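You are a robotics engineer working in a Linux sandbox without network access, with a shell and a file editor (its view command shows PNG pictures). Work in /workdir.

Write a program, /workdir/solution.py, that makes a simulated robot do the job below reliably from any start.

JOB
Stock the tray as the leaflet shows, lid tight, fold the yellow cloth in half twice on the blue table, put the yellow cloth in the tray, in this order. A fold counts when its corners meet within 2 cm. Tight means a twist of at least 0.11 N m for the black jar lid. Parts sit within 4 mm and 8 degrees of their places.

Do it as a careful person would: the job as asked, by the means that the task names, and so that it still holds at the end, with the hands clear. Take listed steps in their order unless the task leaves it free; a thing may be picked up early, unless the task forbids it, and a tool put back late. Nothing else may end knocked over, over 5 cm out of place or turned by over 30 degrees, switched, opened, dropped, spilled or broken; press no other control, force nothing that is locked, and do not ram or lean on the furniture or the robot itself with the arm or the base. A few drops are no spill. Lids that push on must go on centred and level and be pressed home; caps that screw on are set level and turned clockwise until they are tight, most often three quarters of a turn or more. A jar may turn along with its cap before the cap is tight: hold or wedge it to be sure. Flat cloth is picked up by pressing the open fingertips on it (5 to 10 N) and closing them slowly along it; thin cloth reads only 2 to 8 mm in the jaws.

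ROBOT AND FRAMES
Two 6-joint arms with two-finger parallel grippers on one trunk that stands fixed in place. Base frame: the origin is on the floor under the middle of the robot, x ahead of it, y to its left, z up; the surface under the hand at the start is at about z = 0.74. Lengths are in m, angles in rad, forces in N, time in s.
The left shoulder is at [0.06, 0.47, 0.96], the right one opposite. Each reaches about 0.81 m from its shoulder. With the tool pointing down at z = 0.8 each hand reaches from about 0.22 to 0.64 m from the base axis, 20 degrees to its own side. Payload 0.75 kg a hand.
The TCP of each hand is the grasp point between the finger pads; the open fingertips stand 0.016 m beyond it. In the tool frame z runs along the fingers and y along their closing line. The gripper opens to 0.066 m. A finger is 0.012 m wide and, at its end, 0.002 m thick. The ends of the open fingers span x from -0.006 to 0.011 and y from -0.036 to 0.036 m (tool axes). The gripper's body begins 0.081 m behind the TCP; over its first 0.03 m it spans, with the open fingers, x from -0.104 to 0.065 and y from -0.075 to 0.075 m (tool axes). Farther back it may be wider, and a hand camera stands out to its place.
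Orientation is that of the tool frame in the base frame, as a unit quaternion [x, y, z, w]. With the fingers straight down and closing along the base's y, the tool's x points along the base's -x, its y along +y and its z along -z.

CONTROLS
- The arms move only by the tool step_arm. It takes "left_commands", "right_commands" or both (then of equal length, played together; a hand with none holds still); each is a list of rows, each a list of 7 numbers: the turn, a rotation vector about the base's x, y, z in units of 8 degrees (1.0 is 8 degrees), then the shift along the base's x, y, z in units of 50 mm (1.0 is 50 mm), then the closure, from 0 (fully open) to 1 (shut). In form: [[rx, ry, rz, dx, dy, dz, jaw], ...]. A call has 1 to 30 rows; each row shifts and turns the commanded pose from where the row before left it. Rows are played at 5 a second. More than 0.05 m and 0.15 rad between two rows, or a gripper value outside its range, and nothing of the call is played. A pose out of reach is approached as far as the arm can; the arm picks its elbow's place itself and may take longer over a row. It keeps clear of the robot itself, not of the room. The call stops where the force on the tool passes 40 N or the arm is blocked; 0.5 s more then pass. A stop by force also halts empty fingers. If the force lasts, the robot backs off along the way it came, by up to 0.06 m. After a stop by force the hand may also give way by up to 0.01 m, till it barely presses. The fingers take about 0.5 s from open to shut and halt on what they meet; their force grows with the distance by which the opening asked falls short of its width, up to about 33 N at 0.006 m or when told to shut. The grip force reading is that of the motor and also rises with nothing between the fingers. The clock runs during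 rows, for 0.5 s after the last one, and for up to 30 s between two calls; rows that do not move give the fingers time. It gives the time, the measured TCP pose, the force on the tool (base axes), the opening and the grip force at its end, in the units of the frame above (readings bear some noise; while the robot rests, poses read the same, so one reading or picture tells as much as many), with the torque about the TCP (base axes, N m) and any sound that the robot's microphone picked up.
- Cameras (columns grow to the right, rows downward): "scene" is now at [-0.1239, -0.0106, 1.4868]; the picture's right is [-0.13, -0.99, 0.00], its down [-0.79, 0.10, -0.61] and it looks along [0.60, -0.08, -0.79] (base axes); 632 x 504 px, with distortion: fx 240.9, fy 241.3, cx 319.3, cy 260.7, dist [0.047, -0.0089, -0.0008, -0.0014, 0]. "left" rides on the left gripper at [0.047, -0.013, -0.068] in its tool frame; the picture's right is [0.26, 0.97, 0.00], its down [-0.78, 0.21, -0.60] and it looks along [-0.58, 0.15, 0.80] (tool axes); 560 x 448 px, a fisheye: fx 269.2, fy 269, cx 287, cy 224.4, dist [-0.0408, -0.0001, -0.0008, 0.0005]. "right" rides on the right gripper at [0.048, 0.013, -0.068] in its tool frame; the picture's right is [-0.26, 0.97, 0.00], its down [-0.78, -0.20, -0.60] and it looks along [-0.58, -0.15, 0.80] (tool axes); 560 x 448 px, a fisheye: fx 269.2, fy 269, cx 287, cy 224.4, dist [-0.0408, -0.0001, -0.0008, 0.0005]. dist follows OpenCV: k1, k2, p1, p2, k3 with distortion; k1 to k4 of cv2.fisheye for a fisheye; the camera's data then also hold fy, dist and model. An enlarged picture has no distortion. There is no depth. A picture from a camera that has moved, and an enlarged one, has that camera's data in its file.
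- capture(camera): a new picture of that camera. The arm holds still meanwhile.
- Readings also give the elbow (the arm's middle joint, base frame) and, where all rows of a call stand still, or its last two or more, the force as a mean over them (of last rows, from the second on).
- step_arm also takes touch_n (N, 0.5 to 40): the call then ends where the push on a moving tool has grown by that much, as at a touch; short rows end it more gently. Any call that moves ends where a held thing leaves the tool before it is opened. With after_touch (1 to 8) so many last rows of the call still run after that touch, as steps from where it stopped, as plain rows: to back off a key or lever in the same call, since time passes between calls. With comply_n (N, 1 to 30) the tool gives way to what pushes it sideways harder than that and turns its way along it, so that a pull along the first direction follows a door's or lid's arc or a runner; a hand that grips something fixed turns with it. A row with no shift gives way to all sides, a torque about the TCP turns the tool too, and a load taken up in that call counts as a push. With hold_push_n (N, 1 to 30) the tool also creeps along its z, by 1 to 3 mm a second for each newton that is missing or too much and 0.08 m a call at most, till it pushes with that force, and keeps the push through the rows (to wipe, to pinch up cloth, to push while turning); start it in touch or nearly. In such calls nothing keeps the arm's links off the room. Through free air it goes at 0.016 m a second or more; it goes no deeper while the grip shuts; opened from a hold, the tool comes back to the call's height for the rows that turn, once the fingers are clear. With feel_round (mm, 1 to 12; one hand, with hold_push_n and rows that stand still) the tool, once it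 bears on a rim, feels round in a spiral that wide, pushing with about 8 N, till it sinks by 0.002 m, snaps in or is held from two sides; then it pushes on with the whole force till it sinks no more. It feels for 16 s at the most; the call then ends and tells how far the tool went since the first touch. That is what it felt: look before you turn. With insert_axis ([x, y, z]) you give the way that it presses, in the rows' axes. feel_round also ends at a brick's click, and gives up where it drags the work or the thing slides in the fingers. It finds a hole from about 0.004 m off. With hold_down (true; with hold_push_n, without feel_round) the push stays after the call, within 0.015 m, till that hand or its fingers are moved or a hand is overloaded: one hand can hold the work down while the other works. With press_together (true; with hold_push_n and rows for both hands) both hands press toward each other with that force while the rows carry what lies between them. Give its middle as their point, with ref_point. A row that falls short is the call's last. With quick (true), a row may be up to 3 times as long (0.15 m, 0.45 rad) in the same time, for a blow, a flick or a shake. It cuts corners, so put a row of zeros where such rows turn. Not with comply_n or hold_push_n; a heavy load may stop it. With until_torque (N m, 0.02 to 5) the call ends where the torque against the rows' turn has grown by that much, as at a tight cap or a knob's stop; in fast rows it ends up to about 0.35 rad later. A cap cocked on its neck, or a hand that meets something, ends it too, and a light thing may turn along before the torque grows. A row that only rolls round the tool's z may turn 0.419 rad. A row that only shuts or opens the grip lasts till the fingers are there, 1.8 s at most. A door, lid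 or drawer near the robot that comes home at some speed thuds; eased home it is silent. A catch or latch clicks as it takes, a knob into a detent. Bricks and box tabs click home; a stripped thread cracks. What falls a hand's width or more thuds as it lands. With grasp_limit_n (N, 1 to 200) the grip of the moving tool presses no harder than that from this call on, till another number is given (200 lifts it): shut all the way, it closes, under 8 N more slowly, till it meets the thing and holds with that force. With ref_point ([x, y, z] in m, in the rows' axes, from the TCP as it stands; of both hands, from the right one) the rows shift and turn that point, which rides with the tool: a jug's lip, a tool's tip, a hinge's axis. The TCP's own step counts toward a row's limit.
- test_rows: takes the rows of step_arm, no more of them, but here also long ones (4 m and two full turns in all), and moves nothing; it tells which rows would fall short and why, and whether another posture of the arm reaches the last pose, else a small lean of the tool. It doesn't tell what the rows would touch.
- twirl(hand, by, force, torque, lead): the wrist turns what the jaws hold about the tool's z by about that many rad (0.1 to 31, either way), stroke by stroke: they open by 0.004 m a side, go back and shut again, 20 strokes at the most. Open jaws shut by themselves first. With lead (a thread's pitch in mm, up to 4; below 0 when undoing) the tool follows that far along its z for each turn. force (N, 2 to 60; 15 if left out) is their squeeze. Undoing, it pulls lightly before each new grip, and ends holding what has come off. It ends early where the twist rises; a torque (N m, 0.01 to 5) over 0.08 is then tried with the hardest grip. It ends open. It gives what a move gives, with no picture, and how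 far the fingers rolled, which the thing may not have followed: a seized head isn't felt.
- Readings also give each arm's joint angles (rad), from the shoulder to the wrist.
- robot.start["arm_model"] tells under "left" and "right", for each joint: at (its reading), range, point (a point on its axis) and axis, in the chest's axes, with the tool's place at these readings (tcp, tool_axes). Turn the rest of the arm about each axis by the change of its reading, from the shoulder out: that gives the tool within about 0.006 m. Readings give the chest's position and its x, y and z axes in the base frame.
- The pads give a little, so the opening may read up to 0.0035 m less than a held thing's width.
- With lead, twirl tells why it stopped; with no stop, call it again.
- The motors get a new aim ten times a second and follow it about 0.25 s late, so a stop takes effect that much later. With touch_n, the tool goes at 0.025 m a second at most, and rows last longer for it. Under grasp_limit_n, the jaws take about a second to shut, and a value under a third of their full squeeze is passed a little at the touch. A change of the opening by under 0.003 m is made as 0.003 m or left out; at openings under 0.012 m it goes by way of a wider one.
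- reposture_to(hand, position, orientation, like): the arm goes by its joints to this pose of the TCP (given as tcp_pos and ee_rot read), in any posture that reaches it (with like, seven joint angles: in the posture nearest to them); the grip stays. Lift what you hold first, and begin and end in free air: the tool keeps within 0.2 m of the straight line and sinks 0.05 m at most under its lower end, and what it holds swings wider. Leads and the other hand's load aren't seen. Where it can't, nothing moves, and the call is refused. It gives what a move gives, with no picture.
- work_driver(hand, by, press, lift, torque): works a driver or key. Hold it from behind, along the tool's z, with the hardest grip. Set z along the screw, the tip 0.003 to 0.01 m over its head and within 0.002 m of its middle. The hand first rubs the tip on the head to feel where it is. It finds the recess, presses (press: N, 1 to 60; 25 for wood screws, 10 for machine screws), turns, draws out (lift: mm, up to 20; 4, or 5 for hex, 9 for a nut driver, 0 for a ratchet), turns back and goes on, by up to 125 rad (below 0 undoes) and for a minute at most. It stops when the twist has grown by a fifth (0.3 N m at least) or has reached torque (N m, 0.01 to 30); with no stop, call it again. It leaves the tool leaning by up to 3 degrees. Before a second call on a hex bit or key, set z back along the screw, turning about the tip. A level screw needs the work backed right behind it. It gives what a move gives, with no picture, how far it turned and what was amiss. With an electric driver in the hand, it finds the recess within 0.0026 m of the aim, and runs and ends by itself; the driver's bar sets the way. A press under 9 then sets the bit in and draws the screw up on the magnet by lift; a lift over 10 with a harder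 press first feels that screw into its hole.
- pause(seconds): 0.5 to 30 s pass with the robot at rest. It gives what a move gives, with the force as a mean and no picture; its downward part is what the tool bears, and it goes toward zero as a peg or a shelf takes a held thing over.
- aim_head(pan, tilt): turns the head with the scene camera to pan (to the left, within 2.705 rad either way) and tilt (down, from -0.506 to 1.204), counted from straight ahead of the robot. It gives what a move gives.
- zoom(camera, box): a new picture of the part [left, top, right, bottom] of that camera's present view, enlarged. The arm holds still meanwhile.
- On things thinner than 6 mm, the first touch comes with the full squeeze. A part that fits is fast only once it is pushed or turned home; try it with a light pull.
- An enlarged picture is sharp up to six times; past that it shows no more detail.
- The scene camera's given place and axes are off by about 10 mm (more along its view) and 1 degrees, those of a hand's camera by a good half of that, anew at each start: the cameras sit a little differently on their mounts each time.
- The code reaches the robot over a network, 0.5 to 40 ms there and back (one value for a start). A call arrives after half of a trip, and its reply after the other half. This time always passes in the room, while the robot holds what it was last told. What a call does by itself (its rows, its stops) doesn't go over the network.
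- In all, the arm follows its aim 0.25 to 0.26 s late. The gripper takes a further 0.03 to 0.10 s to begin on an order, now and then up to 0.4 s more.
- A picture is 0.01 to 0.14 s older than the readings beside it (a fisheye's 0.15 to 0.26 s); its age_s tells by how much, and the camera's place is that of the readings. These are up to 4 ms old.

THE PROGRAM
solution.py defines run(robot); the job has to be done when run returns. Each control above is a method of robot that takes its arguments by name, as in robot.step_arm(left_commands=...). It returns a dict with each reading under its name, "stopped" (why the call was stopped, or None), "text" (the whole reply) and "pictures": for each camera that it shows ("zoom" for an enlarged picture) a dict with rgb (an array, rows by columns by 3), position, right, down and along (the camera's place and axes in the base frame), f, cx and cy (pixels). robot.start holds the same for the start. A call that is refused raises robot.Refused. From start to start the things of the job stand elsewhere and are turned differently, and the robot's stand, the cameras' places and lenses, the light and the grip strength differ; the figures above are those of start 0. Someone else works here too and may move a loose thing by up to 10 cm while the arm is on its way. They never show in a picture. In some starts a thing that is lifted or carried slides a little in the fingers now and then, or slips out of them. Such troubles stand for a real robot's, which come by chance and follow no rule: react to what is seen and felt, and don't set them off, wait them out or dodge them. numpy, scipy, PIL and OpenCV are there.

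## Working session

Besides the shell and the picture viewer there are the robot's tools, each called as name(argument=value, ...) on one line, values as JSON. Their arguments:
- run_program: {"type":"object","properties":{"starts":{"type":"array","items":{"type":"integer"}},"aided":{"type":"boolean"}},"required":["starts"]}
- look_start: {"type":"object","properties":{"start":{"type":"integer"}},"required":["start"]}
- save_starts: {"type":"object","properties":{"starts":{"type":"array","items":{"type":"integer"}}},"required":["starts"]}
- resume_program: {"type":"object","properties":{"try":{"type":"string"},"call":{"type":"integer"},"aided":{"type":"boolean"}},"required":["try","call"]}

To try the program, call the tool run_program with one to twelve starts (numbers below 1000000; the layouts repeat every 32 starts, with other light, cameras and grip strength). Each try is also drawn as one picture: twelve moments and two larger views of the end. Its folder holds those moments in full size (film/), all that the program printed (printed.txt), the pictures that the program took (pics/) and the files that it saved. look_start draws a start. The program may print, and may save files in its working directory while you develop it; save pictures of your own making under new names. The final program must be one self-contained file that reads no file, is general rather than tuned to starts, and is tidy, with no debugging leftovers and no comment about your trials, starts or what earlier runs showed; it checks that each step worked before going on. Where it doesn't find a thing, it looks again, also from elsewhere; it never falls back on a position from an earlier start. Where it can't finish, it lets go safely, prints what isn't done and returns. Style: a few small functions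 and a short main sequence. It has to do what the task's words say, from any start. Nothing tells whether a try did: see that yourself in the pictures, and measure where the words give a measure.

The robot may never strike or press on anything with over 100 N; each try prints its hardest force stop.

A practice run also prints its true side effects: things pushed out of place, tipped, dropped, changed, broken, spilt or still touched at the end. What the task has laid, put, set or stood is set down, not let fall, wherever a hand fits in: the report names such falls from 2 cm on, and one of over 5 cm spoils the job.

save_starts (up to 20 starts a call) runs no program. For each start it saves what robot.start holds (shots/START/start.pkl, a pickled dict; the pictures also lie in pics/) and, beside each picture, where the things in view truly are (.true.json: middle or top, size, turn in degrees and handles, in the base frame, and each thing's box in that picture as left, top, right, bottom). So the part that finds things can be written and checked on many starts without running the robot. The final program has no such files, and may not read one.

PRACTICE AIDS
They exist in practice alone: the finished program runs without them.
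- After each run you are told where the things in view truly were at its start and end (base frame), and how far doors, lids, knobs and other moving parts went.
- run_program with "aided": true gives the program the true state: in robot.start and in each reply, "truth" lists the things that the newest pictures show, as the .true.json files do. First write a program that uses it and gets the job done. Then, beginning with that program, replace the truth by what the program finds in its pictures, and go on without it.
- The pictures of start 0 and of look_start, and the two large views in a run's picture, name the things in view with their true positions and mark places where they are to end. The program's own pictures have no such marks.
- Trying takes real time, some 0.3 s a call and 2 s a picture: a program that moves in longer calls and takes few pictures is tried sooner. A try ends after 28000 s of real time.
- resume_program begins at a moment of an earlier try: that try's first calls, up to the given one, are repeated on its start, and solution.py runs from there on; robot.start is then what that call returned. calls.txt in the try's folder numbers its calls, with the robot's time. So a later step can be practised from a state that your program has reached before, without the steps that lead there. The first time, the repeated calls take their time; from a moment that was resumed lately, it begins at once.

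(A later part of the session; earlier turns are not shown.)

```bash
cd /workdir && cat src/10_geometry.py src/20_view.py src/30_arm.py
```

```text
from collections import namedtuple

import cv2
import numpy as np
from scipy.spatial import ConvexHull, cKDTree
from scipy.spatial.transform import Rotation

TABLE = 0.74  # height of the table top; the arms are calibrated against it
UP = np.array([0.0, 0.0, 1.0])


class Trouble(Exception):
    """A step could not be done."""


# ---------------------------------------------------------------- geometry

def unit(v):
    v = np.asarray(v, float)
    return v / (np.linalg.norm(v, axis=-1, keepdims=True) + 1e-12)


def length(v):
    return np.linalg.norm(v, axis=-1)


def frame(at=(0, 0, 0), turn=(0, 0, 0)):
    """4 x 4 pose from a place and a rotation vector."""
    pose = np.eye(4)
    pose[:3, :3] = cv2.Rodrigues(np.array(turn, float))[0]
    pose[:3, 3] = at
    return pose


def turn_of(pose):
    return Rotation.from_matrix(pose[:3, :3]).as_rotvec()


def apply(pose, points):
    return np.asarray(points, float) @ pose[:3, :3].T + pose[:3, 3]


def inv(pose):
    return np.linalg.inv(pose)


def shifted(pose, by):
    return frame(by) @ pose


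def raised(pose, by):
    return shifted(pose, by * UP)


def nudged(pose, x):
    """The pose shifted by x[:3] and turned about its own origin by x[3:], in base axes."""
    return frame(pose[:3, 3] + x[:3], x[3:]) @ frame(-pose[:3, 3]) @ pose


def gap(start, end):
    """The nudge that takes start to end."""
    return np.r_[end[:3, 3] - start[:3, 3], turn_of(end @ inv(start))]


def tool(at, heading=0.0, lean=0.0):
    """Tool pose whose fingers point down, leaning by `lean` towards `heading` (degrees)."""
    return frame(at, np.radians(heading) * UP) @ frame(turn=(0, np.radians(180 - lean), 0))


def bearing(v):
    return np.degrees(np.arctan2(v[1], v[0]))


def towards(degrees):
    return np.array([np.cos(np.radians(degrees)), np.sin(np.radians(degrees)), 0.0])


def wrapped(degrees):
    return (degrees + 180) % 360 - 180


def solve(residual, x, spread, rounds=3, tolerance=np.inf):
    """Robust Gauss-Newton with a zero-mean prior; gives the solution and its information."""
    x, spread = np.array(x, float), np.asarray(spread, float)
    for _ in range(rounds):
        r = residual(x)
        slope = np.stack([(residual(x + d) - r) / 1e-4 for d in np.diag(spread * 1e-4)], 1)
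        weighted = slope.T / (1 + (r / tolerance) ** 2)
        information = weighted @ slope + np.eye(len(x))
        x -= spread * np.linalg.solve(information, weighted @ r + x / spread)
    return x, information / np.outer(spread, spread)


# ---------------------------------------------------------------- pictures

COLOURS = {"table": (90, 130, 165), "white": (190, 203, 198), "balm": (220, 240, 125), "green": (67, 135, 93),
           "lime": (95, 215, 102), "brown": (56, 53, 55), "label": (38, 87, 170), "orange": (190, 114, 67),
           "wood": (92, 61, 48), "black": (51, 55, 58), "cloth": (205, 180, 75)}


def stated_pose(picture):
    pose = frame(picture["position"])
    axes = np.array([picture["right"], picture["down"], picture["along"]]).T
    pose[:3, :3] = Rotation.from_matrix(axes).as_matrix()
    return pose


class View:
    """A picture together with the corrected pose of its camera."""

    def __init__(self, picture, correction, hand=None, width=0.0):
        self.picture, self.hand, self.width = picture, hand, width
        self.rgb = np.asarray(picture["rgb"], np.float32)
        self.smooth = blur(self.rgb, 0.9)
        self.pose = correction @ stated_pose(picture)
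        self.eye, self.maps = self.pose[:3, 3], {}

    def likeness(self, name):
        """How much each pixel looks like a colour, from 0 to 1, in the light that the blue table shows."""
        if name not in self.maps:
            blue = self.rgb[self.rgb[..., 2] > 1.3 * self.rgb[..., 0] + 10]
            light = np.median(blue, 0) / COLOURS["table"] if len(blue) > 2000 else 1
            have, want = self.smooth / light + 15, np.add(COLOURS[name], 15)
            tint = length(have / have.sum(-1, keepdims=True) - want / want.sum())
            shade = np.log(have.sum(-1) / want.sum())
            self.maps[name] = np.float32(np.exp(-(tint / 0.08) ** 2 - (shade / 0.8) ** 2))
        return self.maps[name]

    def project(self, points):
        p = self.picture
        x, y, z = np.moveaxis((np.asarray(points, float) - self.eye) @ self.pose[:3, :3], -1, 0)
        k = p.get("dist")
        if p.get("model") == "fisheye":
            r = np.hypot(x, y) + 1e-12
            angle = np.arctan2(r, z)
            scale = angle * np.polyval([k[3], k[2], k[1], k[0], 1], angle ** 2) / r
            a, b = x * scale, y * scale
        else:
            a, b = x / np.maximum(z, 1e-3), y / np.maximum(z, 1e-3)
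            if k is not None:
                r2 = np.minimum(a * a + b * b, 3.0)
                scale = np.polyval([k[4], k[1], k[0], 1], r2)
                a, b = (a * scale + 2 * k[2] * a * b + k[3] * (r2 + 2 * a * a),
                        b * scale + 2 * k[3] * a * b + k[2] * (r2 + 2 * b * b))
        return np.stack([p["cx"] + p["f"] * a, p["cy"] + p.get("fy", p["f"]) * b], -1)

    def contains(self, pixels):
        size = np.array(self.rgb.shape[1::-1])
        inside = np.all((pixels > 2) & (pixels < size - 3), axis=-1)
        if self.picture.get("model") == "fisheye":
            inside &= length(pixels - size / 2) < 0.49 * size[0]
        return inside

    def hidden(self, points):
        """Which of these points lie behind the fingers of the hand that goes with this view."""
        if self.hand is None:
            return np.zeros(np.shape(points)[:-1], bool)
        points, eye = apply(inv(self.hand), points), apply(inv(self.hand), self.eye)
        ray = unit(points - eye)[..., None, :]
        near = np.maximum(-ray @ eye - 0.075, 0.03)
        steps = np.minimum(near + np.arange(0, 0.11, 0.004), length(points - eye)[..., None])
        return hand_distance(eye + ray * steps[..., None], self.width).min(-1) < 0.0015


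def sample(image, pixels):
    """Bilinear values of an image at an array of pixel positions."""
    count = pixels[..., 0].size
    flat = np.zeros((-count % 1024 + count, 2), np.float32)
    flat[:count] = pixels.reshape(-1, 2)
    values = cv2.remap(image, flat.reshape(-1, 1024, 2), None, cv2.INTER_LINEAR, borderMode=cv2.BORDER_REPLICATE)
    return values.reshape(len(flat), -1)[:count].reshape(pixels.shape[:-1] + image.shape[2:])


def blur(image, sigma):
    return cv2.GaussianBlur(np.asarray(image, np.float32), (0, 0), sigma)


def largest(mask):
    """The largest patch of a mask, without specks and threads."""
    count, labels, stats, _ = cv2.connectedComponentsWithStats(cv2.morphologyEx(np.uint8(mask), cv2.MORPH_OPEN, np.ones((3, 3))))
    return np.uint8(labels == 1 + stats[1:, cv2.CC_STAT_AREA].argmax() if count > 1 else labels)


def plane_grid(low, high, step, z):
    xs, ys = (np.arange(a, b, step) for a, b in zip(low, high))
    return np.stack(np.meshgrid(xs, ys, [z], indexing="ij"), -1)[:, :, 0]


def edge_pixels(view, edges, pose):
    """Picture positions and inward normals of a shape's edge points."""
    points, along, inward = edges[:3]
    at, ahead, inside = (view.project(apply(pose, points + 1e-4 * d)) for d in (0, along, inward))
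    normal = unit((ahead - at)[:, ::-1] * [1, -1])
    return at, normal * np.sign(((inside - at) * normal).sum(1))[:, None]


def find_edges(view, shape, pose, reach):
    """For each edge point of the shape, the best matching picture edge within `reach` pixels."""
    edges = shape.edges(apply(inv(pose), view.eye), reach)
    at, normal = edge_pixels(view, edges, pose)
    steps = np.arange(-reach - 1, reach + 1.01, 0.5)
    strength = shape.contrast(sample(view.smooth, at[:, None] + steps[:, None] * normal[:, None]), edges, reach)
    steps = steps[1:-1]
    best = (strength * np.exp(-0.3 * (steps / reach) ** 2)).argmax(1)
    inner = np.clip(best, 1, len(steps) - 2)
    before, peak, after = (strength[np.arange(len(at)), inner + d] for d in (-1, 0, 1))
    offset = steps[inner] + 0.5 * np.clip((after - before) / np.maximum(2 * (2 * peak - before - after), 1e-3), -1, 1)
    seen = view.contains(at) & ~view.hidden(apply(pose, edges[0]))
    found = seen & (best == inner) & (peak > 4)
    targets = at + (offset - edges[3])[:, None] * normal
    return edges[0][found], targets[found], normal[found], seen.sum()


def fit_shape(views, shape, place, spread, x=None, reaches=(8, 5, 3, 2)):
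    """Fit x so that the shape at the poses place(x), one for each view, lies on the pictures' edges.

    Gives x and, for each view, the share of the shape's visible edges that match.
    """
    x = np.zeros(len(spread)) if x is None else x
    for reach in reaches:
        matches = [find_edges(view, shape, pose, reach) for view, pose in zip(views, place(x))]

        def misses(x):
            return [((view.project(apply(pose, points)) - targets) * normals).sum(1)
                    for view, pose, (points, targets, normals, _) in zip(views, place(x), matches)]

        noise = max(1.0, reach / 2)
        x = solve(lambda x: np.concatenate(misses(x)) / noise, x, spread, 3, 0.5)[0]
    return x, np.array([(np.abs(miss) < 1.2).sum() / max(match[3], 30) for miss, match in zip(misses(x), matches)])


# ---------------------------------------------------------------- arms

OPEN = 0.066
WRIST, REACH = (0, 0, -0.2), 0.594  # the wrist in tool axes, and how far from the shoulder it may go
PINCH = np.array([0.002, 0, 0.01])  # where in tool axes the fingers take hold
BODY = np.array([(-0.12, 0, -0.081), (0.068, 0, -0.058), (0, 0.078, -0.08), (0, -0.078, -0.08)])  # its corners
JOINTS = [0, 1, 3, 4, 5, 6]
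SLACK = np.array([1.5, 13, 5, 2, 2.5, 1.5]) * 1e-3  # how far friction lets each joint trail its aim (rad)
# spread of an arm's errors: joint zeros, place and turn of its base, place and turn of its camera
ARM_SPREAD = np.r_[0.03, 0.02, 0.02, 0.08, 0.04, 0.05, [0.004] * 3, [0.01] * 3, [0.006] * 3, [0.008] * 3]


def hand_distance(points, width):
    """Rough distance of points (tool axes) from a gripper that is open by `width`."""
    x, y, z = np.moveaxis(points, -1, 0)
    y, back = np.abs(y), 0.016 - z
    out = y - width / 2

    def box(x0, x1, half, z0, z1):
        return np.max([x0 - x, x - x1, y - half, z0 - z, z - z1], 0)

    fingers = np.max([-back, back - 0.1, -out, 0.9 * (out - np.minimum(0.003 + 0.48 * back, 0.04)),
                      -x - 0.006 - 0.2 * back, 0.9 * (x - np.minimum(0.007 + 0.45 * back, 0.035))], 0)
    return np.min([fingers, box(-0.035, 0.04, 0.078, -0.25, -0.08), box(0.035, 0.068, 0.028, -0.1, -0.058),
                   box(-0.12, 0, 0.026, -0.15, -0.081)], 0)


class Arm:
    """One arm: its calibrated kinematics and its moves. All poses are true poses, not readings."""

    def __init__(self, robot, side):
        self.robot, self.side = robot, side
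        model = robot.start["arm_model"][side]
        chest = np.array(robot.start["chest position"])
        self.zero = np.array(model["at"])[JOINTS]
        self.pivots = np.array(model["point"])[JOINTS] + chest
        self.axes = unit(np.array(model["axis"])[JOINTS])
        self.home = frame(model["tcp"] + chest, Rotation.from_matrix(np.array(model["tool_axes"]).T).as_rotvec())
        self.shoulder = self.pivots[1]
        self.sign = np.sign(self.shoulder[1])
        self.limits = np.array(model["range"])[JOINTS] + [0.04, -0.04]
        self.limits[2, 0] = 0.6  # never quite stretched out
        self.error = np.zeros(len(ARM_SPREAD))
        self.camera = inv(self.read_pose(robot.start)) @ stated_pose(robot.start["pictures"][side])
        self.reply, self.closure, self.drive, self.bite = robot.start, 0.0, np.zeros(6), 0.0

    def read_pose(self, reply):
        return frame(reply[self.side + "_tcp_pos"], Rotation.from_quat(reply[self.side + "_ee_rot"]).as_rotvec())

    def chain(self, q):
        """Nominal tool pose and Jacobian at the joint angles q."""
        pose, pivots, axes = np.eye(4), [], []
        for pivot, axis, angle in zip(self.pivots, self.axes, q - self.zero):
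            pivots.append(apply(pose, pivot))
            axes.append(pose[:3, :3] @ axis)
            link = frame(turn=axis * angle)
            link[:3, 3] = pivot - link[:3, :3] @ pivot
            pose = pose @ link
        pose = pose @ self.home
        return pose, np.vstack([np.cross(axes, pose[:3, 3] - np.array(pivots)).T, np.transpose(axes)])

    def base(self, error):
        return frame(self.shoulder + error[6:9], error[9:12]) @ frame(-self.shoulder)

    def correction(self, q, error):
        """What turns a pose read at the joint angles q into the true one."""
        return self.base(error) @ self.chain(q + error[:6])[0] @ inv(self.chain(q)[0])

    def camera_correction(self, q, error):
        read = self.chain(q)[0]
        mount = nudged(self.camera, error[12:]) @ inv(self.camera)
        return self.correction(q, error) @ read @ mount @ inv(read)

    @property
    def q(self):
        return np.array(self.reply[self.side + "_joint angles"])[JOINTS]

    @property
    def pose(self):
        return self.correction(self.q, self.error) @ self.read_pose(self.reply)

    @property
    def width(self):
        return self.reply[self.side + "_grip_width"]

    @property
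    def force(self):
        return np.array(self.reply[self.side + "_ft_force"])

    def pose_at(self, q):
        return self.base(self.error) @ self.chain(q + self.error[:6])[0]

    def joints_for(self, pose, q=None):
        """Joint readings at which the tool has this pose, searched from q, and whether it gets there."""
        pose = inv(self.base(self.error)) @ pose
        if q is None:
            wrist, sense = apply(pose, WRIST) - self.shoulder, self.axes[0, 2]
            elbow = 0.2 + 2 * np.arccos(min(length(wrist) / 0.606, 0.99))
            shoulder = 1.47 - elbow / 2 - np.arcsin(wrist[2] / length(wrist))
            q = np.array([np.radians(bearing(wrist)) * sense, shoulder, elbow, 0, 0, 0])
            q[3:] = Rotation.from_rotvec(turn_of(inv(self.chain(q)[0]) @ pose)).as_euler("ZYZ") * [sense, 1, sense]
        else:
            q = q + self.error[:6]
        for _ in range(20):
            now, jacobian = self.chain(q)
            miss = gap(now, pose)
            if length(miss) < 1e-5:
                break
            step = np.linalg.solve(jacobian.T @ jacobian + 1e-5 * np.eye(6), jacobian.T @ miss)
            q = q + step * min(1, 0.4 / np.abs(step).max())
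        return q - self.error[:6], length(miss) < 1e-3

    def stretch(self, pose):
        return length(apply(pose, WRIST) - self.shoulder)

    def strain(self, pose):
        """How awkward this pose is for the arm: 0 at ease, infinite out of reach."""
        if not 0.22 < self.stretch(pose) < REACH:
            return np.inf
        q, found = self.joints_for(pose)
        if not found or q[4] < 0.25 or np.any(q < self.limits[:, 0]) or np.any(q > self.limits[:, 1]):
            return np.inf
        return max(self.stretch(pose) - 0.55, 0) * 25 + max(0.6 - q[4], 0) * 3 + (q[3] / 2) ** 2 + (q[5] / 2.5) ** 2

    def within_reach(self, pose):
        out = apply(pose, WRIST) - self.shoulder
        level = length(out[:2])
        return shifted(pose, -np.r_[out[:2], 0] / level * max(level - np.sqrt((REACH - 0.002) ** 2 - out[2] ** 2), 0))

    def swing(self, start, end):
        """Poses on the way from start to end when the joints turn evenly."""
        a, b = self.joints_for(start, self.q)[0], self.joints_for(end)[0]
        way = gap(start, end)
        count = int(max(length(way[:3]) / 0.04, np.abs(b - a).max() / 0.13, length(way[3:]) / 0.13)) + 1
        return [self.pose_at(a + (b - a) * k / count) for k in range(count + 1)]

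    def aim(self, q):
        """The commanded pose that holds the joints at q against sag and friction."""
        sag = np.array([0, -0.012 - 0.016 * np.sin(q[1] + 0.2), -0.01, 0, 0.002, 0])
        return self.chain(q + sag + SLACK * self.drive)[0]

    def rows(self, poses, counts):
        """Rows that take the tool through these poses, with so many rows for each."""
        true, q, rows = self.pose, self.joints_for(self.pose, self.q)[0], []
        aim = self.aim(q)
        for pose, count in zip(poses, counts):
            for k in range(1, count + 1):
                before, q = q, self.joints_for(nudged(true, gap(true, pose) * k / count), q)[0]
                self.drive = np.where(np.abs(q - before) > 0.001, np.sign(q - before), self.drive)
                step, aim = gap(aim, self.aim(q)), self.aim(q)
                parts = int(max(length(step[:3]) / 0.049, length(step[3:]) / 0.145)) + 1
                rows += [np.r_[step[3:] / np.radians(8), step[:3] / 0.05] / parts] * parts
            true = pose
        return [[*map(float, row), self.closure] for row in rows]

    def counts(self, poses, speed):
        """How many rows each leg through the poses takes at this speed."""
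        ways = [gap(start, end) for start, end in zip([self.pose, *poses], poses)]
        return [int(max(length(way[:3]) * 5, length(way[3:]) * 1.6) / speed) + 1 for way in ways]

    def play(self, rows, **options):
        return play_both({self: rows}, **options)

    def rest(self, count=1):
        return [[0.0] * 6 + [self.closure]] * count

    def move(self, *poses, speed=0.2, **options):
        """Go through the poses in straight lines; gives why the move was stopped, if it was."""
        stopped = self.play(self.rows(poses, self.counts(poses, speed)), **options)
        trace("move", self.side, np.round(poses[-1][:3, 3], 4), np.round(gap(poses[-1], self.pose) * ([1e3] * 3 + [57] * 3), 1), self.force, self.width, stopped or "")  #DEV
        return stopped

    def lower(self, pose):
        """Go down to the pose in shrinking steps that correct sideways; gives whether nothing halted the hand."""
        stalls = 0
        while (height := self.pose[2, 3] - pose[2, 3]) > 0.0012 and stalls < 3:
            down = min(height, max(height / 2, 0.004), 0.015)
            stopped = self.move(raised(pose, height - down), speed=0.08)
            stalls = 3 if stopped else (stalls + 1) * (self.pose[2, 3] - pose[2, 3] > height - 0.3 * down)
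        return height < 0.004

    def way(self, direction):
        """A true direction in the axes of the rows."""
        q = self.joints_for(shifted(self.pose, 0.005 * direction), self.q)[0]
        return unit(gap(self.chain(self.joints_for(self.pose, self.q)[0])[0], self.chain(q)[0])[:3])

    def nudge(self, shift):
        """One plain row for a small true shift."""
        return [0.0, 0.0, 0.0, *map(float, self.way(unit(shift)) * length(shift) / 0.05), self.closure]

    def press(self, force, rows=None, **options):
        """Bear down with this force, at rest or through the rows."""
        stopped = self.play(rows or self.rest(5), hold_push_n=force, insert_axis=self.way(-UP).tolist(), **options)
        trace("press", self.side, np.round(self.pose[:3, 3], 4), self.force, self.reply[self.side + "_ft_torque"], self.width, (stopped or "")[:70])  #DEV
        self.drive[1] = 1
        return stopped

    def ease(self):
        """Take the push away again, without lifting."""
        for _ in range(4):
            if self.force[2] > 5:
                self.play([self.nudge(UP * min(self.force[2] - 2, 15) / 1000)])

    def grip(self, width, wait=4, **options):
        self.closure = float(np.clip(1 - width / OPEN, 0, 1))
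        self.play(self.rest(wait), **options)
        return self.width

    def look(self, box=None):
        self.play(self.rest())
        q = self.q
        if box is None:
            picture = self.robot.capture(camera=self.side)["pictures"][self.side]
        else:
            picture = self.robot.zoom(camera=self.side, box=box)["pictures"]["zoom"]
        view = View(picture, self.camera_correction(q, self.error), self.pose, self.width)
        view.q = q
        return view


def play_both(rows, **options):
    """Play each arm's rows at once; gives why they were stopped, if they were."""
    most = max(map(len, rows.values()))
    for i in range(0, most, 30):
        reply = next(iter(rows)).robot.step_arm(**options, **{
            arm.side + "_commands": (rows[arm] + arm.rest(most))[i:min(i + 30, most)] for arm in rows})
        for arm in rows:
            arm.reply = reply
        if reply["stopped"]:
            break
    return reply["stopped"]


def together(paths, speed=0.2):
    """Take both hands through their poses at once; `paths` gives equally many for each arm."""
    counts = np.max([arm.counts(poses, speed) for arm, poses in paths.items()], 0)
    stopped = play_both({arm: arm.rows(poses, counts) for arm, poses in paths.items()})
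    for arm, poses in paths.items(): trace("move2", arm.side, np.round(poses[-1][:3, 3], 4), np.round(gap(poses[-1], arm.pose) * ([1e3] * 3 + [57] * 3), 1), arm.force, arm.width, stopped or "")  #DEV
    return stopped
```

```bash
cd /workdir && cat src/60_bench.py dev/harness.py; cat src/40_tray.py
```

```text
# ---------------------------------------------------------------- the bench: calibration and map

LEAFLET_UP = np.array([0.55, 0, 1])  # the slope of the leaflet's face


def looking(wrist, target, heading):
    """Tool pose with the wrist at a given place and the hand camera turned to the target."""
    pose = tool(wrist, heading)
    for _ in range(3):
        have, want = pose[:3, :3] @ unit((-0.35, 0, 0.94)), unit(target - apply(pose, (0.047, 0, 0.132)))
        pose = nudged(pose, np.r_[0, 0, 0, np.cross(have, want)])
    return pose @ frame((0, 0, 0.2))


class Bench:
    """The robot at its table: both arms, the head camera and the tray, in one calibrated frame."""

    # wrist places and headings from which each hand camera looks at the tray to calibrate its arm
    SIGHTS = {"right": [((0.23, -0.40, 1.12), 10), ((0.23, -0.16, 1.04), 10), ((0.23, -0.16, 1.04), 90),
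                        ((0.50, -0.18, 1.06), 90), ((0.50, -0.18, 1.11), -60), ((0.51, -0.40, 1.06), -30)],
              "left": [((0.30, 0.20, 1.14), 10), ((0.21, -0.05, 1.06), 10), ((0.21, -0.06, 1.02), -95),
                       ((0.39, 0.02, 1.06), -125), ((0.46, 0.10, 1.06), 10), ((0.48, 0.20, 1.06), -40)]}

    def __init__(self, robot):
        self.robot = robot
        self.left, self.right = self.arms = Arm(robot, "left"), Arm(robot, "right")
        self.head, self.correction, self.tray = None, np.eye(4), None
        self.bounds, self.desk, self.leaflet, self.heap = None, None, None, np.zeros((0, 3))
        self.parts = make_parts()
        self.loose = list(self.parts)

    def park(self, *arms):
        """Take the hands up and aside, out of the head camera's way."""
        for arm in arms or self.arms:
            home = tool((0.3, 0.45 * arm.sign, 1.06))
            if length(gap(arm.pose, home)) > 0.05:
                arm.move(raised(arm.pose, max(TABLE + 0.17 - arm.pose[2, 3], 0)), home, speed=0.24)

    def look(self, centre=None, radius=0.1):
        """A head picture: the whole view, or enlarged to a ball of this radius."""
        if centre is None:
            self.head = self.robot.capture(camera="scene")["pictures"]["scene"]
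            return View(self.head, self.correction)
        whole = View(self.head, self.correction)
        size = np.array(whole.rgb.shape[1::-1])
        depth = (centre - whole.eye) @ whole.pose[:3, 2]
        half = size * np.clip(self.head["f"] * radius / depth / size[1], 1 / 14, 0.49)
        middle = np.clip(whole.project(centre), half, size - half)
        box = [int(round(v)) for v in np.r_[middle - half, middle + half]]
        return View(self.robot.zoom(camera="scene", box=box)["pictures"]["zoom"], self.correction)

    def find_tray(self):
        """Find the tray, and by it the true pose of the head camera over the table."""
        for pan, tilt in ((0.0, 0.88), (-0.35, 0.8), (0.35, 0.95)):
            self.robot.aim_head(pan=pan, tilt=tilt)
            self.tray = Tray(rough_tray(self.look()))
            view = self.look(self.tray.pose[:3, 3], 0.19)
            x, share = fit_shape([view], self.tray, lambda x: [view.pose @ inv(nudged(view.pose, x)) @ self.tray.pose],
                                 [0.03] * 6, reaches=(24, 12, 8, 5, 3, 2))
            trace("head", np.round(x * ([1e3] * 3 + [57] * 3), 1), share)  #DEV
            if share[0] > 0.5:
                self.correction = nudged(view.pose, x) @ inv(view.pose)
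                return
        raise Trouble("the tray was not found")

    def track_tray(self):
        """Follow the tray if it has been moved; gives the picture of it."""
        for attempt in range(2):
            start = rough_tray(self.look()) if attempt else self.tray.pose
            view = self.look(start[:3, 3], 0.19)
            x, share = fit_shape([view], self.tray, lambda x: [nudged(start, np.r_[x[:2], 0, 0, 0, x[2]])],
                                 [0.02, 0.02, 0.05], reaches=(12, 8, 5, 3, 2))
            move = nudged(start, np.r_[x[:2], 0, 0, 0, x[2]]) @ inv(self.tray.pose)
            trace("tray", share, np.round(x * 1000, 1))  #DEV
            if share[0] > 0.45:
                if length(apply(move, self.tray.hole("stick")) - self.tray.hole("stick")) > 0.002:
                    for thing in [self.tray] + [part for part in self.parts if part not in self.loose]:
                        thing.pose = move @ thing.pose
                break
        return view

    def calibrate(self):
        """Fit the arms' errors and the tray's place to hand pictures of the tray."""
        views, first = [], self.tray.pose
        for arm in self.arms:
            for wrist, heading in self.SIGHTS[arm.side]:
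                arm.move(looking(wrist, apply(first, (0.03, 0, 0.02)), heading), speed=0.24)
                views.append((arm, arm.look()))
            self.park(arm)
        self.fit(views)

    def fit(self, views):
        first = self.tray.pose

        def parts(x):
            return {self.left: x[:18], self.right: x[18:36]}, nudged(first, np.r_[x[36:38], 0, 0, 0, x[38]])

        def place(x):
            errors, tray = parts(x)
            return [inv(arm.camera_correction(view.q, errors[arm])) @ tray for arm, view in views]

        x, shares = fit_shape([view for _, view in views], self.tray, place, np.r_[ARM_SPREAD, ARM_SPREAD, 0.02, 0.02, 0.03],
                              reaches=(45, 30, 20, 12, 8, 5, 3, 2))
        errors, self.tray.pose = parts(x)
        self.left.error, self.right.error = errors[self.left], errors[self.right]
        self.correction = self.tray.pose @ inv(first) @ self.correction
        trace("calibrated", np.round(shares, 2), self.tray.pose[:3, 3], np.degrees(turn_of(self.tray.pose)))  #DEV
        for arm in self.arms: trace(arm.side, np.round(np.degrees(arm.error[:6]), 2), np.round(arm.error[6:] * 1000, 1))  #DEV
        if np.median(shares.reshape(2, -1), 1).min() < 0.55:
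            raise Trouble("the hand cameras could not make out the tray")

    def map_table(self):
        """Find the blue table's bounds and the face of the leaflet that stands on it."""
        view, grid = self.look(), plane_grid((0.1, -0.8), (1.1, 0.8), 0.005, TABLE)
        pixels = view.project(grid)
        blue = (sample(view.likeness("table"), pixels) > 0.3) & view.contains(pixels)
        blue = grid[largest(blue) > 0]
        self.bounds = ConvexHull(blue[:, :2]).equations
        along = frame(turn=np.radians(wrapped(4 * cv2.minAreaRect(np.float32(blue[:, :2]))[2]) / 4) * UP)
        self.desk = along @ frame((np.percentile(apply(inv(along), blue)[:, 0], 0.5), 0, TABLE))
        trace("desk", self.desk[:3, 3], np.degrees(turn_of(self.desk)[2]))  #DEV
        view = self.look(apply(self.tray.pose, (0.2, 0.2, 0.05)), 0.25)
        places = plane_grid(*apply(self.tray.pose, [(0.1, 0, 0), (0.3, 0.5, 0)])[:, :2], 0.005, TABLE).reshape(-1, 3)
        white, along = view.likeness("white"), np.linspace(0.01, 0.1, 8)[:, None]
        face = np.r_[along * (0, -2, 0) + 0.006 * LEAFLET_UP, along * LEAFLET_UP + (0, -0.006, 0)]
        beside = np.r_[along * (0, -2, 0) - (0.008, 0, 0), along * LEAFLET_UP + (0, 0.008, 0)]
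        best = (-np.inf, None)
        for turn in (frame(turn=np.radians(yaw) * UP) for yaw in range(-12, 13, 2)):
            on, off = (sample(white, view.project(places[:, None] + apply(turn, p))).mean(1) for p in (face, beside))
            best = max(best, ((on - off).max(), shifted(turn, places[(on - off).argmax()])), key=lambda b: b[0])
        trace("leaflet", best[0], best[1][:3, 3], np.degrees(turn_of(best[1])[2]))  #DEV
        self.leaflet = apply(best[1], [(0, -y, 0) + z * LEAFLET_UP for y in np.linspace(0, 0.42, 29)
                                       for z in np.linspace(0, 0.265, 20)])

    def on_table(self, points, margin=0.0):
        return (np.asarray(points)[..., :2] @ self.bounds[:, :2].T + self.bounds[:, 2]).max(-1) < -margin

    def spot(self, x, y, z=0.0):
        """The place x behind the table's near edge, y to the left of the tray and z over the table."""
        return apply(self.desk, (x, y + apply(inv(self.desk), self.tray.surface(0.02))[:, 1].max(), z))

    def table_places(self, step, margin=0.0):
        """Places on the table that the tray and the leaflet leave free."""
        places = plane_grid((0.15, -0.6), (0.85, 0.7), step, TABLE).reshape(-1, 3)
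        places = places[self.on_table(places, margin) & ~self.tray.covers(places, margin)]
        return places[cKDTree(self.leaflet[:, :2]).query(places[:, :2])[0] > 0.012 + margin]

    def overlook(self):
        """Pictures of the table and the tray, the head's first, each with the places to search in it."""
        self.park()
        tray_view = self.track_tray()
        on_table, on_tray = self.table_places(0.004, 0.004), self.tray.surface(0.004)
        yield self.look(apply(self.tray.pose, (0.05, 0.33, 0.02)), 0.36), on_table
        yield tray_view, on_tray[on_tray[:, 2] < TABLE + 0.01]
        yield tray_view, on_tray[on_tray[:, 2] > TABLE + 0.01]
        for arm, y in ((self.left, 0.4), (self.right, 0.15), (self.left, 0.2)):
            target = apply(self.tray.pose, (0, y, 0))
            self.travel(arm, looking(target + 0.38 * UP + 0.12 * unit(arm.shoulder - target), target,
                                     bearing(target - arm.shoulder)))
            view = arm.look()
            self.park(arm)
            yield view, on_table

    def survey(self, wanted):
        """Map the cloth and the loose parts anew, looking from elsewhere too until the wanted part is found."""
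        for i, (view, places) in enumerate(self.overlook()):
            if i == 0:
                grid = plane_grid((0.15, -0.6), (0.85, 0.7), 0.01, TABLE + 0.01)
                cloth = (sample(view.likeness("cloth"), view.project(grid)) > 0.3) & self.on_table(grid)
                depth = cv2.distanceTransform(largest(cloth & ~self.tray.covers(grid, 0.03)), cv2.DIST_L2, 3)
                self.heap = (grid + np.minimum(0.012 * depth, 0.055)[..., None] * UP)[depth > 0]
            for part in self.loose if i == 0 else [wanted]:
                pose = part.search(view, places)
                part.pose = part.pose if pose is None and part is not wanted else pose
            if wanted.pose is not None:
                return
        raise Trouble(f"the {wanted.name} was not found")

    def obstacles(self, but=None):
        parts = [apply(part.pose, part.surface()[0]) for part in self.parts if part is not but and part.pose is not None]
        return np.concatenate([self.tray.surface(), self.leaflet, self.heap, *parts])

    def travel(self, arm, goal, load=None):
        """Go to the goal over whatever is in the way. `load` is a carried part and its pose in the tool."""
        things = self.obstacles(load and load[0])
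        tree = cKDTree(things)
        carried = apply(load[1], load[0].surface(0.01)[0]) if load else np.zeros((1, 3))
        start, level = arm.pose, max(arm.pose[2, 3], goal[2, 3])
        for lift in np.arange(0, 0.25, 0.02):
            ends = [arm.within_reach(raised(pose, level + lift - pose[2, 3])) for pose in (start, goal)]
            way = arm.swing(*ends)
            if all(clearance(pose, arm.width, things) > 0.015 and tree.query(apply(pose, carried))[0].min() > 0.018
                   and pose[2, 3] > level - 0.02 for pose in way):
                break
        return arm.move(*way, goal, speed=0.24)


def clearance(pose, width, things):
    """How far the hand is from these points, and its body from the table."""
    return min(hand_distance(apply(inv(pose), things), width).min(), apply(pose, BODY)[:, 2].min() - TABLE - 0.008)


import pickle, time, os, sys, traceback
np.set_printoptions(precision=4, suppress=True, linewidth=200)
REC = None
def trace(*a):
    if REC: REC.log(*a)
    elif os.environ.get('TRACE'): print(*a)
def keep(name, thing):
    if REC: pickle.dump(thing, open(f'{REC.n:04d}_{name}.pkl', 'wb'))
def draw(name, image):
    if REC: cv2.imwrite(f'{REC.n:04d}_{name}.png', np.uint8(np.clip(image, 0, 255))[..., ::-1])
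def truth(name):
    return REC.truth.get(name)
class Rec:
    def __init__(s, robot):
        global REC
        REC = s; s.truth = {}
        s._r = robot; s.Refused = robot.Refused; s.start = robot.start; s.n = 0; s.t0 = time.time()
        s.f = open('log.pkl', 'wb'); s.txt = open('log.txt', 'w'); s._dump('start', {}, robot.start); s.last = robot.start
    def _dump(s, name, kw, r):
        q = {k: v for k, v in r.items() if k != 'pictures'}
        q['pictures'] = {k: {a: b for a, b in v.items() if a != 'rgb'} for k, v in r.get('pictures', {}).items()}
        for k, v in r.get('pictures', {}).items(): cv2.imwrite(f'p{s.n:04d}_{k}.png', np.asarray(v['rgb'])[..., ::-1], [cv2.IMWRITE_PNG_COMPRESSION, 1])
        for t in r.get('truth', None) or []: s.truth[t['name']] = t
        pickle.dump((s.n, name, kw, q), s.f); s.f.flush()
    def log(s, *a):
        print(f'[{s.n} t={s.last.get("time", 0):.0f}]', *a, file=s.txt, flush=True)
    def __getattr__(s, name):
        fn = getattr(s._r, name)
        def call(**kw):
            r = fn(**kw); s.n += 1; s._dump(name, kw, r)
            if 'time' in r: s.last = r
            return r
        return call

def checkpoint(b, name):
    import copy
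    robot = b.robot; b.robot = None
    for a in b.arms: a.robot = None; a.reply = {k: v for k, v in a.reply.items() if k != 'pictures'}
    head = b.head; b.head = dict(head, rgb=np.zeros(np.shape(head['rgb']), np.uint8))
    import zlib
    plain = lambda o: dict(o.__dict__)
    state = dict(plain(b), arms=None, left=plain(b.left), right=plain(b.right), tray=b.tray.pose, parts=[p.pose for p in b.parts], loose=[p.name for p in b.loose], truth=REC.truth)
    open(f'{REC.n:04d}_{name}.state', 'wb').write(zlib.compress(pickle.dumps(state)))
    b.robot = robot; b.head = head
    for a in b.arms: a.robot = robot
def restore(robot, blob):
    import zlib, base64
    state = pickle.loads(zlib.decompress(base64.b64decode(blob) if isinstance(blob, str) else blob))
    b = Bench.__new__(Bench); b.__dict__.update(state); b.robot = robot
    if REC: REC.truth = {**state['truth'], **REC.truth}
    for side in ('left', 'right'):
        a = Arm.__new__(Arm); a.__dict__.update(state[side]); a.robot = robot; setattr(b, side, a)
    b.arms = (b.left, b.right); b.tray = Tray(state['tray']); b.parts = make_parts()
    for p, pose in zip(b.parts, state['parts']): p.pose = pose
    b.loose = [p for p in b.parts if p.name in state['loose']]
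    return b
def report(*names):
    for n in names or ('white tester jar','black jar lid','tester spray','orange roll-on','massage stick','wooden tray'):
        t=truth(n)
        if t: trace('truth',{k:v for k,v in t.items() if k not in('box','size','foot_top_z')})
def cloth_truth(arm=None):
    t=truth('yellow cloth')
    if not t: return None
    return np.array(t['own_corners']).round(3).tolist(), t['lies_open']
def gaps():
    c=np.array(truth('yellow cloth')['own_corners']); return [round(1000*length(c[i]-c[j])) for i,j in ((0,1),(1,2),(2,3),(3,0),(0,2),(1,3))]
def snap(b,name,outline=None):
    if not REC: return
    if outline and name=='spread': v=outline.view
    elif name=='end': v=b.look(apply(b.tray.pose,(-0.03,0,0)),0.13)
    elif name in('fold1','fold2'): v=b.look(outline.centre,0.16 if name=='fold1' else 0.11)
    else: v=b.look(b.spot(0.18,0.1 if name!='hang' else -0.1,0.08 if name in('hang','lay') else 0),0.3 if name=='lay' else 0.22)
    t=truth('yellow cloth')
    if name=='spread' and b.robot.last['time']>VARIANT.get('limit',380): raise Trouble('practice time is up')
    trace('snap',name,cloth_truth(),gaps(),[(a.side,fingertips(a).round(3),a.width) for a in b.arms if holding(a)])
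    img=np.uint8(v.rgb).copy(); px=lambda p:tuple(int(round(u)) for u in v.project(p))
    if outline and name=='spread':
        for p in outline.points[::4]: cv2.circle(img,px(p),0,(255,0,255),-1)
        for tip in outline.tips():
            cv2.circle(img,px(tip.at),4,(255,0,0) if tip.doubt<1.5 else (0,0,0),1); cv2.putText(img,f'{tip.doubt:.1f}',px(tip.at-unit(tip.sides.sum(0))*0.015),0,0.5,(255,255,255),1,cv2.LINE_AA)
    for k,c in enumerate(t['own_corners'] if t else []):
        cv2.circle(img,px(c),2,(0,255,0),-1); cv2.putText(img,f'{k}',px(np.add(c,(-0.015,0.0,0))),0,0.55,(0,255,0),1,cv2.LINE_AA)
    cv2.putText(img,f'{REC.n} {name} {t["lies_open"]} {[g for g in gaps() if g<100] if name not in ("spread","lay") else ""}',(3,20),0,0.7,(255,255,255),2,cv2.LINE_AA)
    draw('snap',img)
def clear_table(b):
    b.survey(b.parts[0]); b.heap=b.heap
    for part in sorted([p for p in b.parts if p.pose is not None],key=lambda p:-p.height*(p.pose[2,2]>0.5)):
        things=b.obstacles(part)
        c,arm,hand=min(((effort(a,h,opening(part),things)+abs(l)/15,a,h) for a in b.arms for l,h in holds(part,part.pose)[::2]),key=lambda c:c[0])
        if c==np.inf: continue
        other=b.left if arm is b.right else b.right; b.park(other)
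        arm.closure=1-opening(part,0.025)/OPEN
        b.travel(arm,arm.within_reach(raised(hand,0.07))); arm.move(raised(hand,0.02),hand); arm.grip(0,3)
        arm.move(arm.within_reach(raised(hand,0.12)),tool((b.desk[0,3]-0.045,0.15*arm.sign,0.87),bearing(-hand[:3,0])),speed=0.24); arm.grip(OPEN,2)
        part.pose=None
    b.loose=[]; b.heap=np.zeros((0,3))
def resumed(robot):
    t,call,closure,blob=min(STATES,key=lambda s:abs(s[0]-robot.start['time']))
    robot=Rec(robot); robot.n=call; b=restore(robot,blob)
    for a in b.arms: a.reply=robot.start; a.closure=closure.get(a.side,a.closure)
    return b
# ---------------------------------------------------------------- the tray

class Tray:
    """The tray's shape: origin under its middle, the rack of holes towards +x."""

    HALF, HEIGHT, RACK = np.array([0.154, 0.12]), 0.03, 0.086
    WELL, FLOOR = np.array([-0.034, 0.0]), 0.006  # middle and height of the open compartment's floor
    HOLES = {"jar": (0.080, 0.023), "spray": (0.010, 0.016), "roll-on": (-0.043, 0.0108), "stick": (-0.092, 0.0089)}

    def __init__(self, pose):
        self.pose = pose

    def hole(self, name):
        return apply(self.pose, (0.12, self.HOLES[name][0], self.HEIGHT))

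    def edges(self, eye, reach):
        """Points, tangents, wood-side normals and pixel bias of the outline and, for a close fit, the rims."""
        parts, (x, y), rack = [], self.HALF, self.RACK

        def line(start, end, z, bias=0.0):
            points = np.linspace((*start, z), (*end, z), int(length(np.subtract(end, start)) / 0.006))[1:-1]
            inward = np.cross(UP, unit(points[-1] - points[0]))
            return points, np.tile(inward, (len(points), 1)), np.full(len(points), bias)

        corners = [(rack, -y), (x, -y), (x, y), (rack, y), (-x, y), (-x, -y), (rack, -y)]
        for i, ends in enumerate(zip(corners, corners[1:])):
            points, inward, bias = line(*ends, self.HEIGHT)
            ahead = (eye - points[0]) @ inward[0]
            if ahead < -0.01:
                parts.append((points * [1, 1, 0], 0 * inward + UP, bias))
            if i < 3 and (ahead > 0 or reach < 9):
                parts.append((points, inward, bias))
            elif ahead > 0.01:  # a wall with a rounded top
                outward = unit(np.cross(np.cross(inward[0], UP), eye - points[0]))
                parts.append((points + 0.003 * (inward - UP + outward * np.sign(outward[2])), inward, bias))
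        if reach < 9:
            parts.append(line((rack - 3e-4, y), (rack - 3e-4, -y), self.HEIGHT, 1.2))
            for centre, radius in self.HOLES.values():
                out = np.array([towards(a) for a in np.linspace(0, 360, int(radius * 1500), endpoint=False)])
                parts.append(((0.12, centre, self.HEIGHT) + radius * out, out, np.full(len(out), -0.3)))
        points, inward, bias, along = (np.concatenate(a) for a in zip(*[
            (p, n, b, np.gradient(p, axis=0)) for p, n, b in parts]))
        return points, unit(along), inward, bias

    @staticmethod
    def contrast(colours, edges, reach):
        red, blue = colours[..., 0], colours[..., 2]
        wood = red - 0.7 * blue if reach < 9 else 100 * (red - blue) / (red + blue + 20)
        return wood[:, 2:] - wood[:, :-2]

    def surface(self, step=0.007):
        points = plane_grid(-self.HALF, self.HALF + 1e-6, step, self.HEIGHT).reshape(-1, 3)
        points[np.abs(points[:, :2] - self.WELL).max(1) < 0.112, 2] = self.FLOOR
        return apply(self.pose, points)

    def covers(self, points, margin=0.0):
        return np.all(np.abs(apply(inv(self.pose), points)[..., :2]) < self.HALF + margin, axis=-1)


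def rough_tray(view):
    """Where the picture best shows a wooden rectangle with four dark holes on blue."""
    grid = plane_grid((0.1, -0.7), (0.9, 0.7), 0.003, TABLE + Tray.HEIGHT)
    rgb = sample(view.rgb, view.project(grid))
    wood = np.clip((rgb[..., 0] - rgb[..., 2]) / (rgb.sum(-1) + 10) * 6, -1, 1).astype(np.float32)
    dark = np.log(blur(rgb[..., 0], 6) + 5) - np.log(blur(rgb[..., 0], 1) + 5)
    patch = plane_grid((-0.21, -0.21), (0.2101, 0.2101), 0.003, 0)
    best = (-np.inf, None)
    for yaw in np.radians(np.arange(-45, 46, 3)):
        local = apply(frame(turn=-yaw * UP), patch)[..., :2]
        outside = (np.abs(local) - Tray.HALF).max(-1)
        outline = (outside < 0) * (outside > -0.03) / 1.0 - (outside > 0) * (outside < 0.03) / 1.0
        holes = sum(length(local - (0.12, y)) < radius for y, radius in Tray.HOLES.values()) / 1.0
        score = sum(cv2.matchTemplate(image, np.float32(mask / np.abs(mask).sum()), cv2.TM_CCORR)
                    for image, mask in ((wood, outline), (dark, holes)))
        i, j = np.unravel_index(score.argmax(), score.shape)
        if score[i, j] > best[0]:
            best = (score[i, j], frame((*grid[i + 70, j + 70, :2], TABLE), yaw * UP))
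    return best[1]
```

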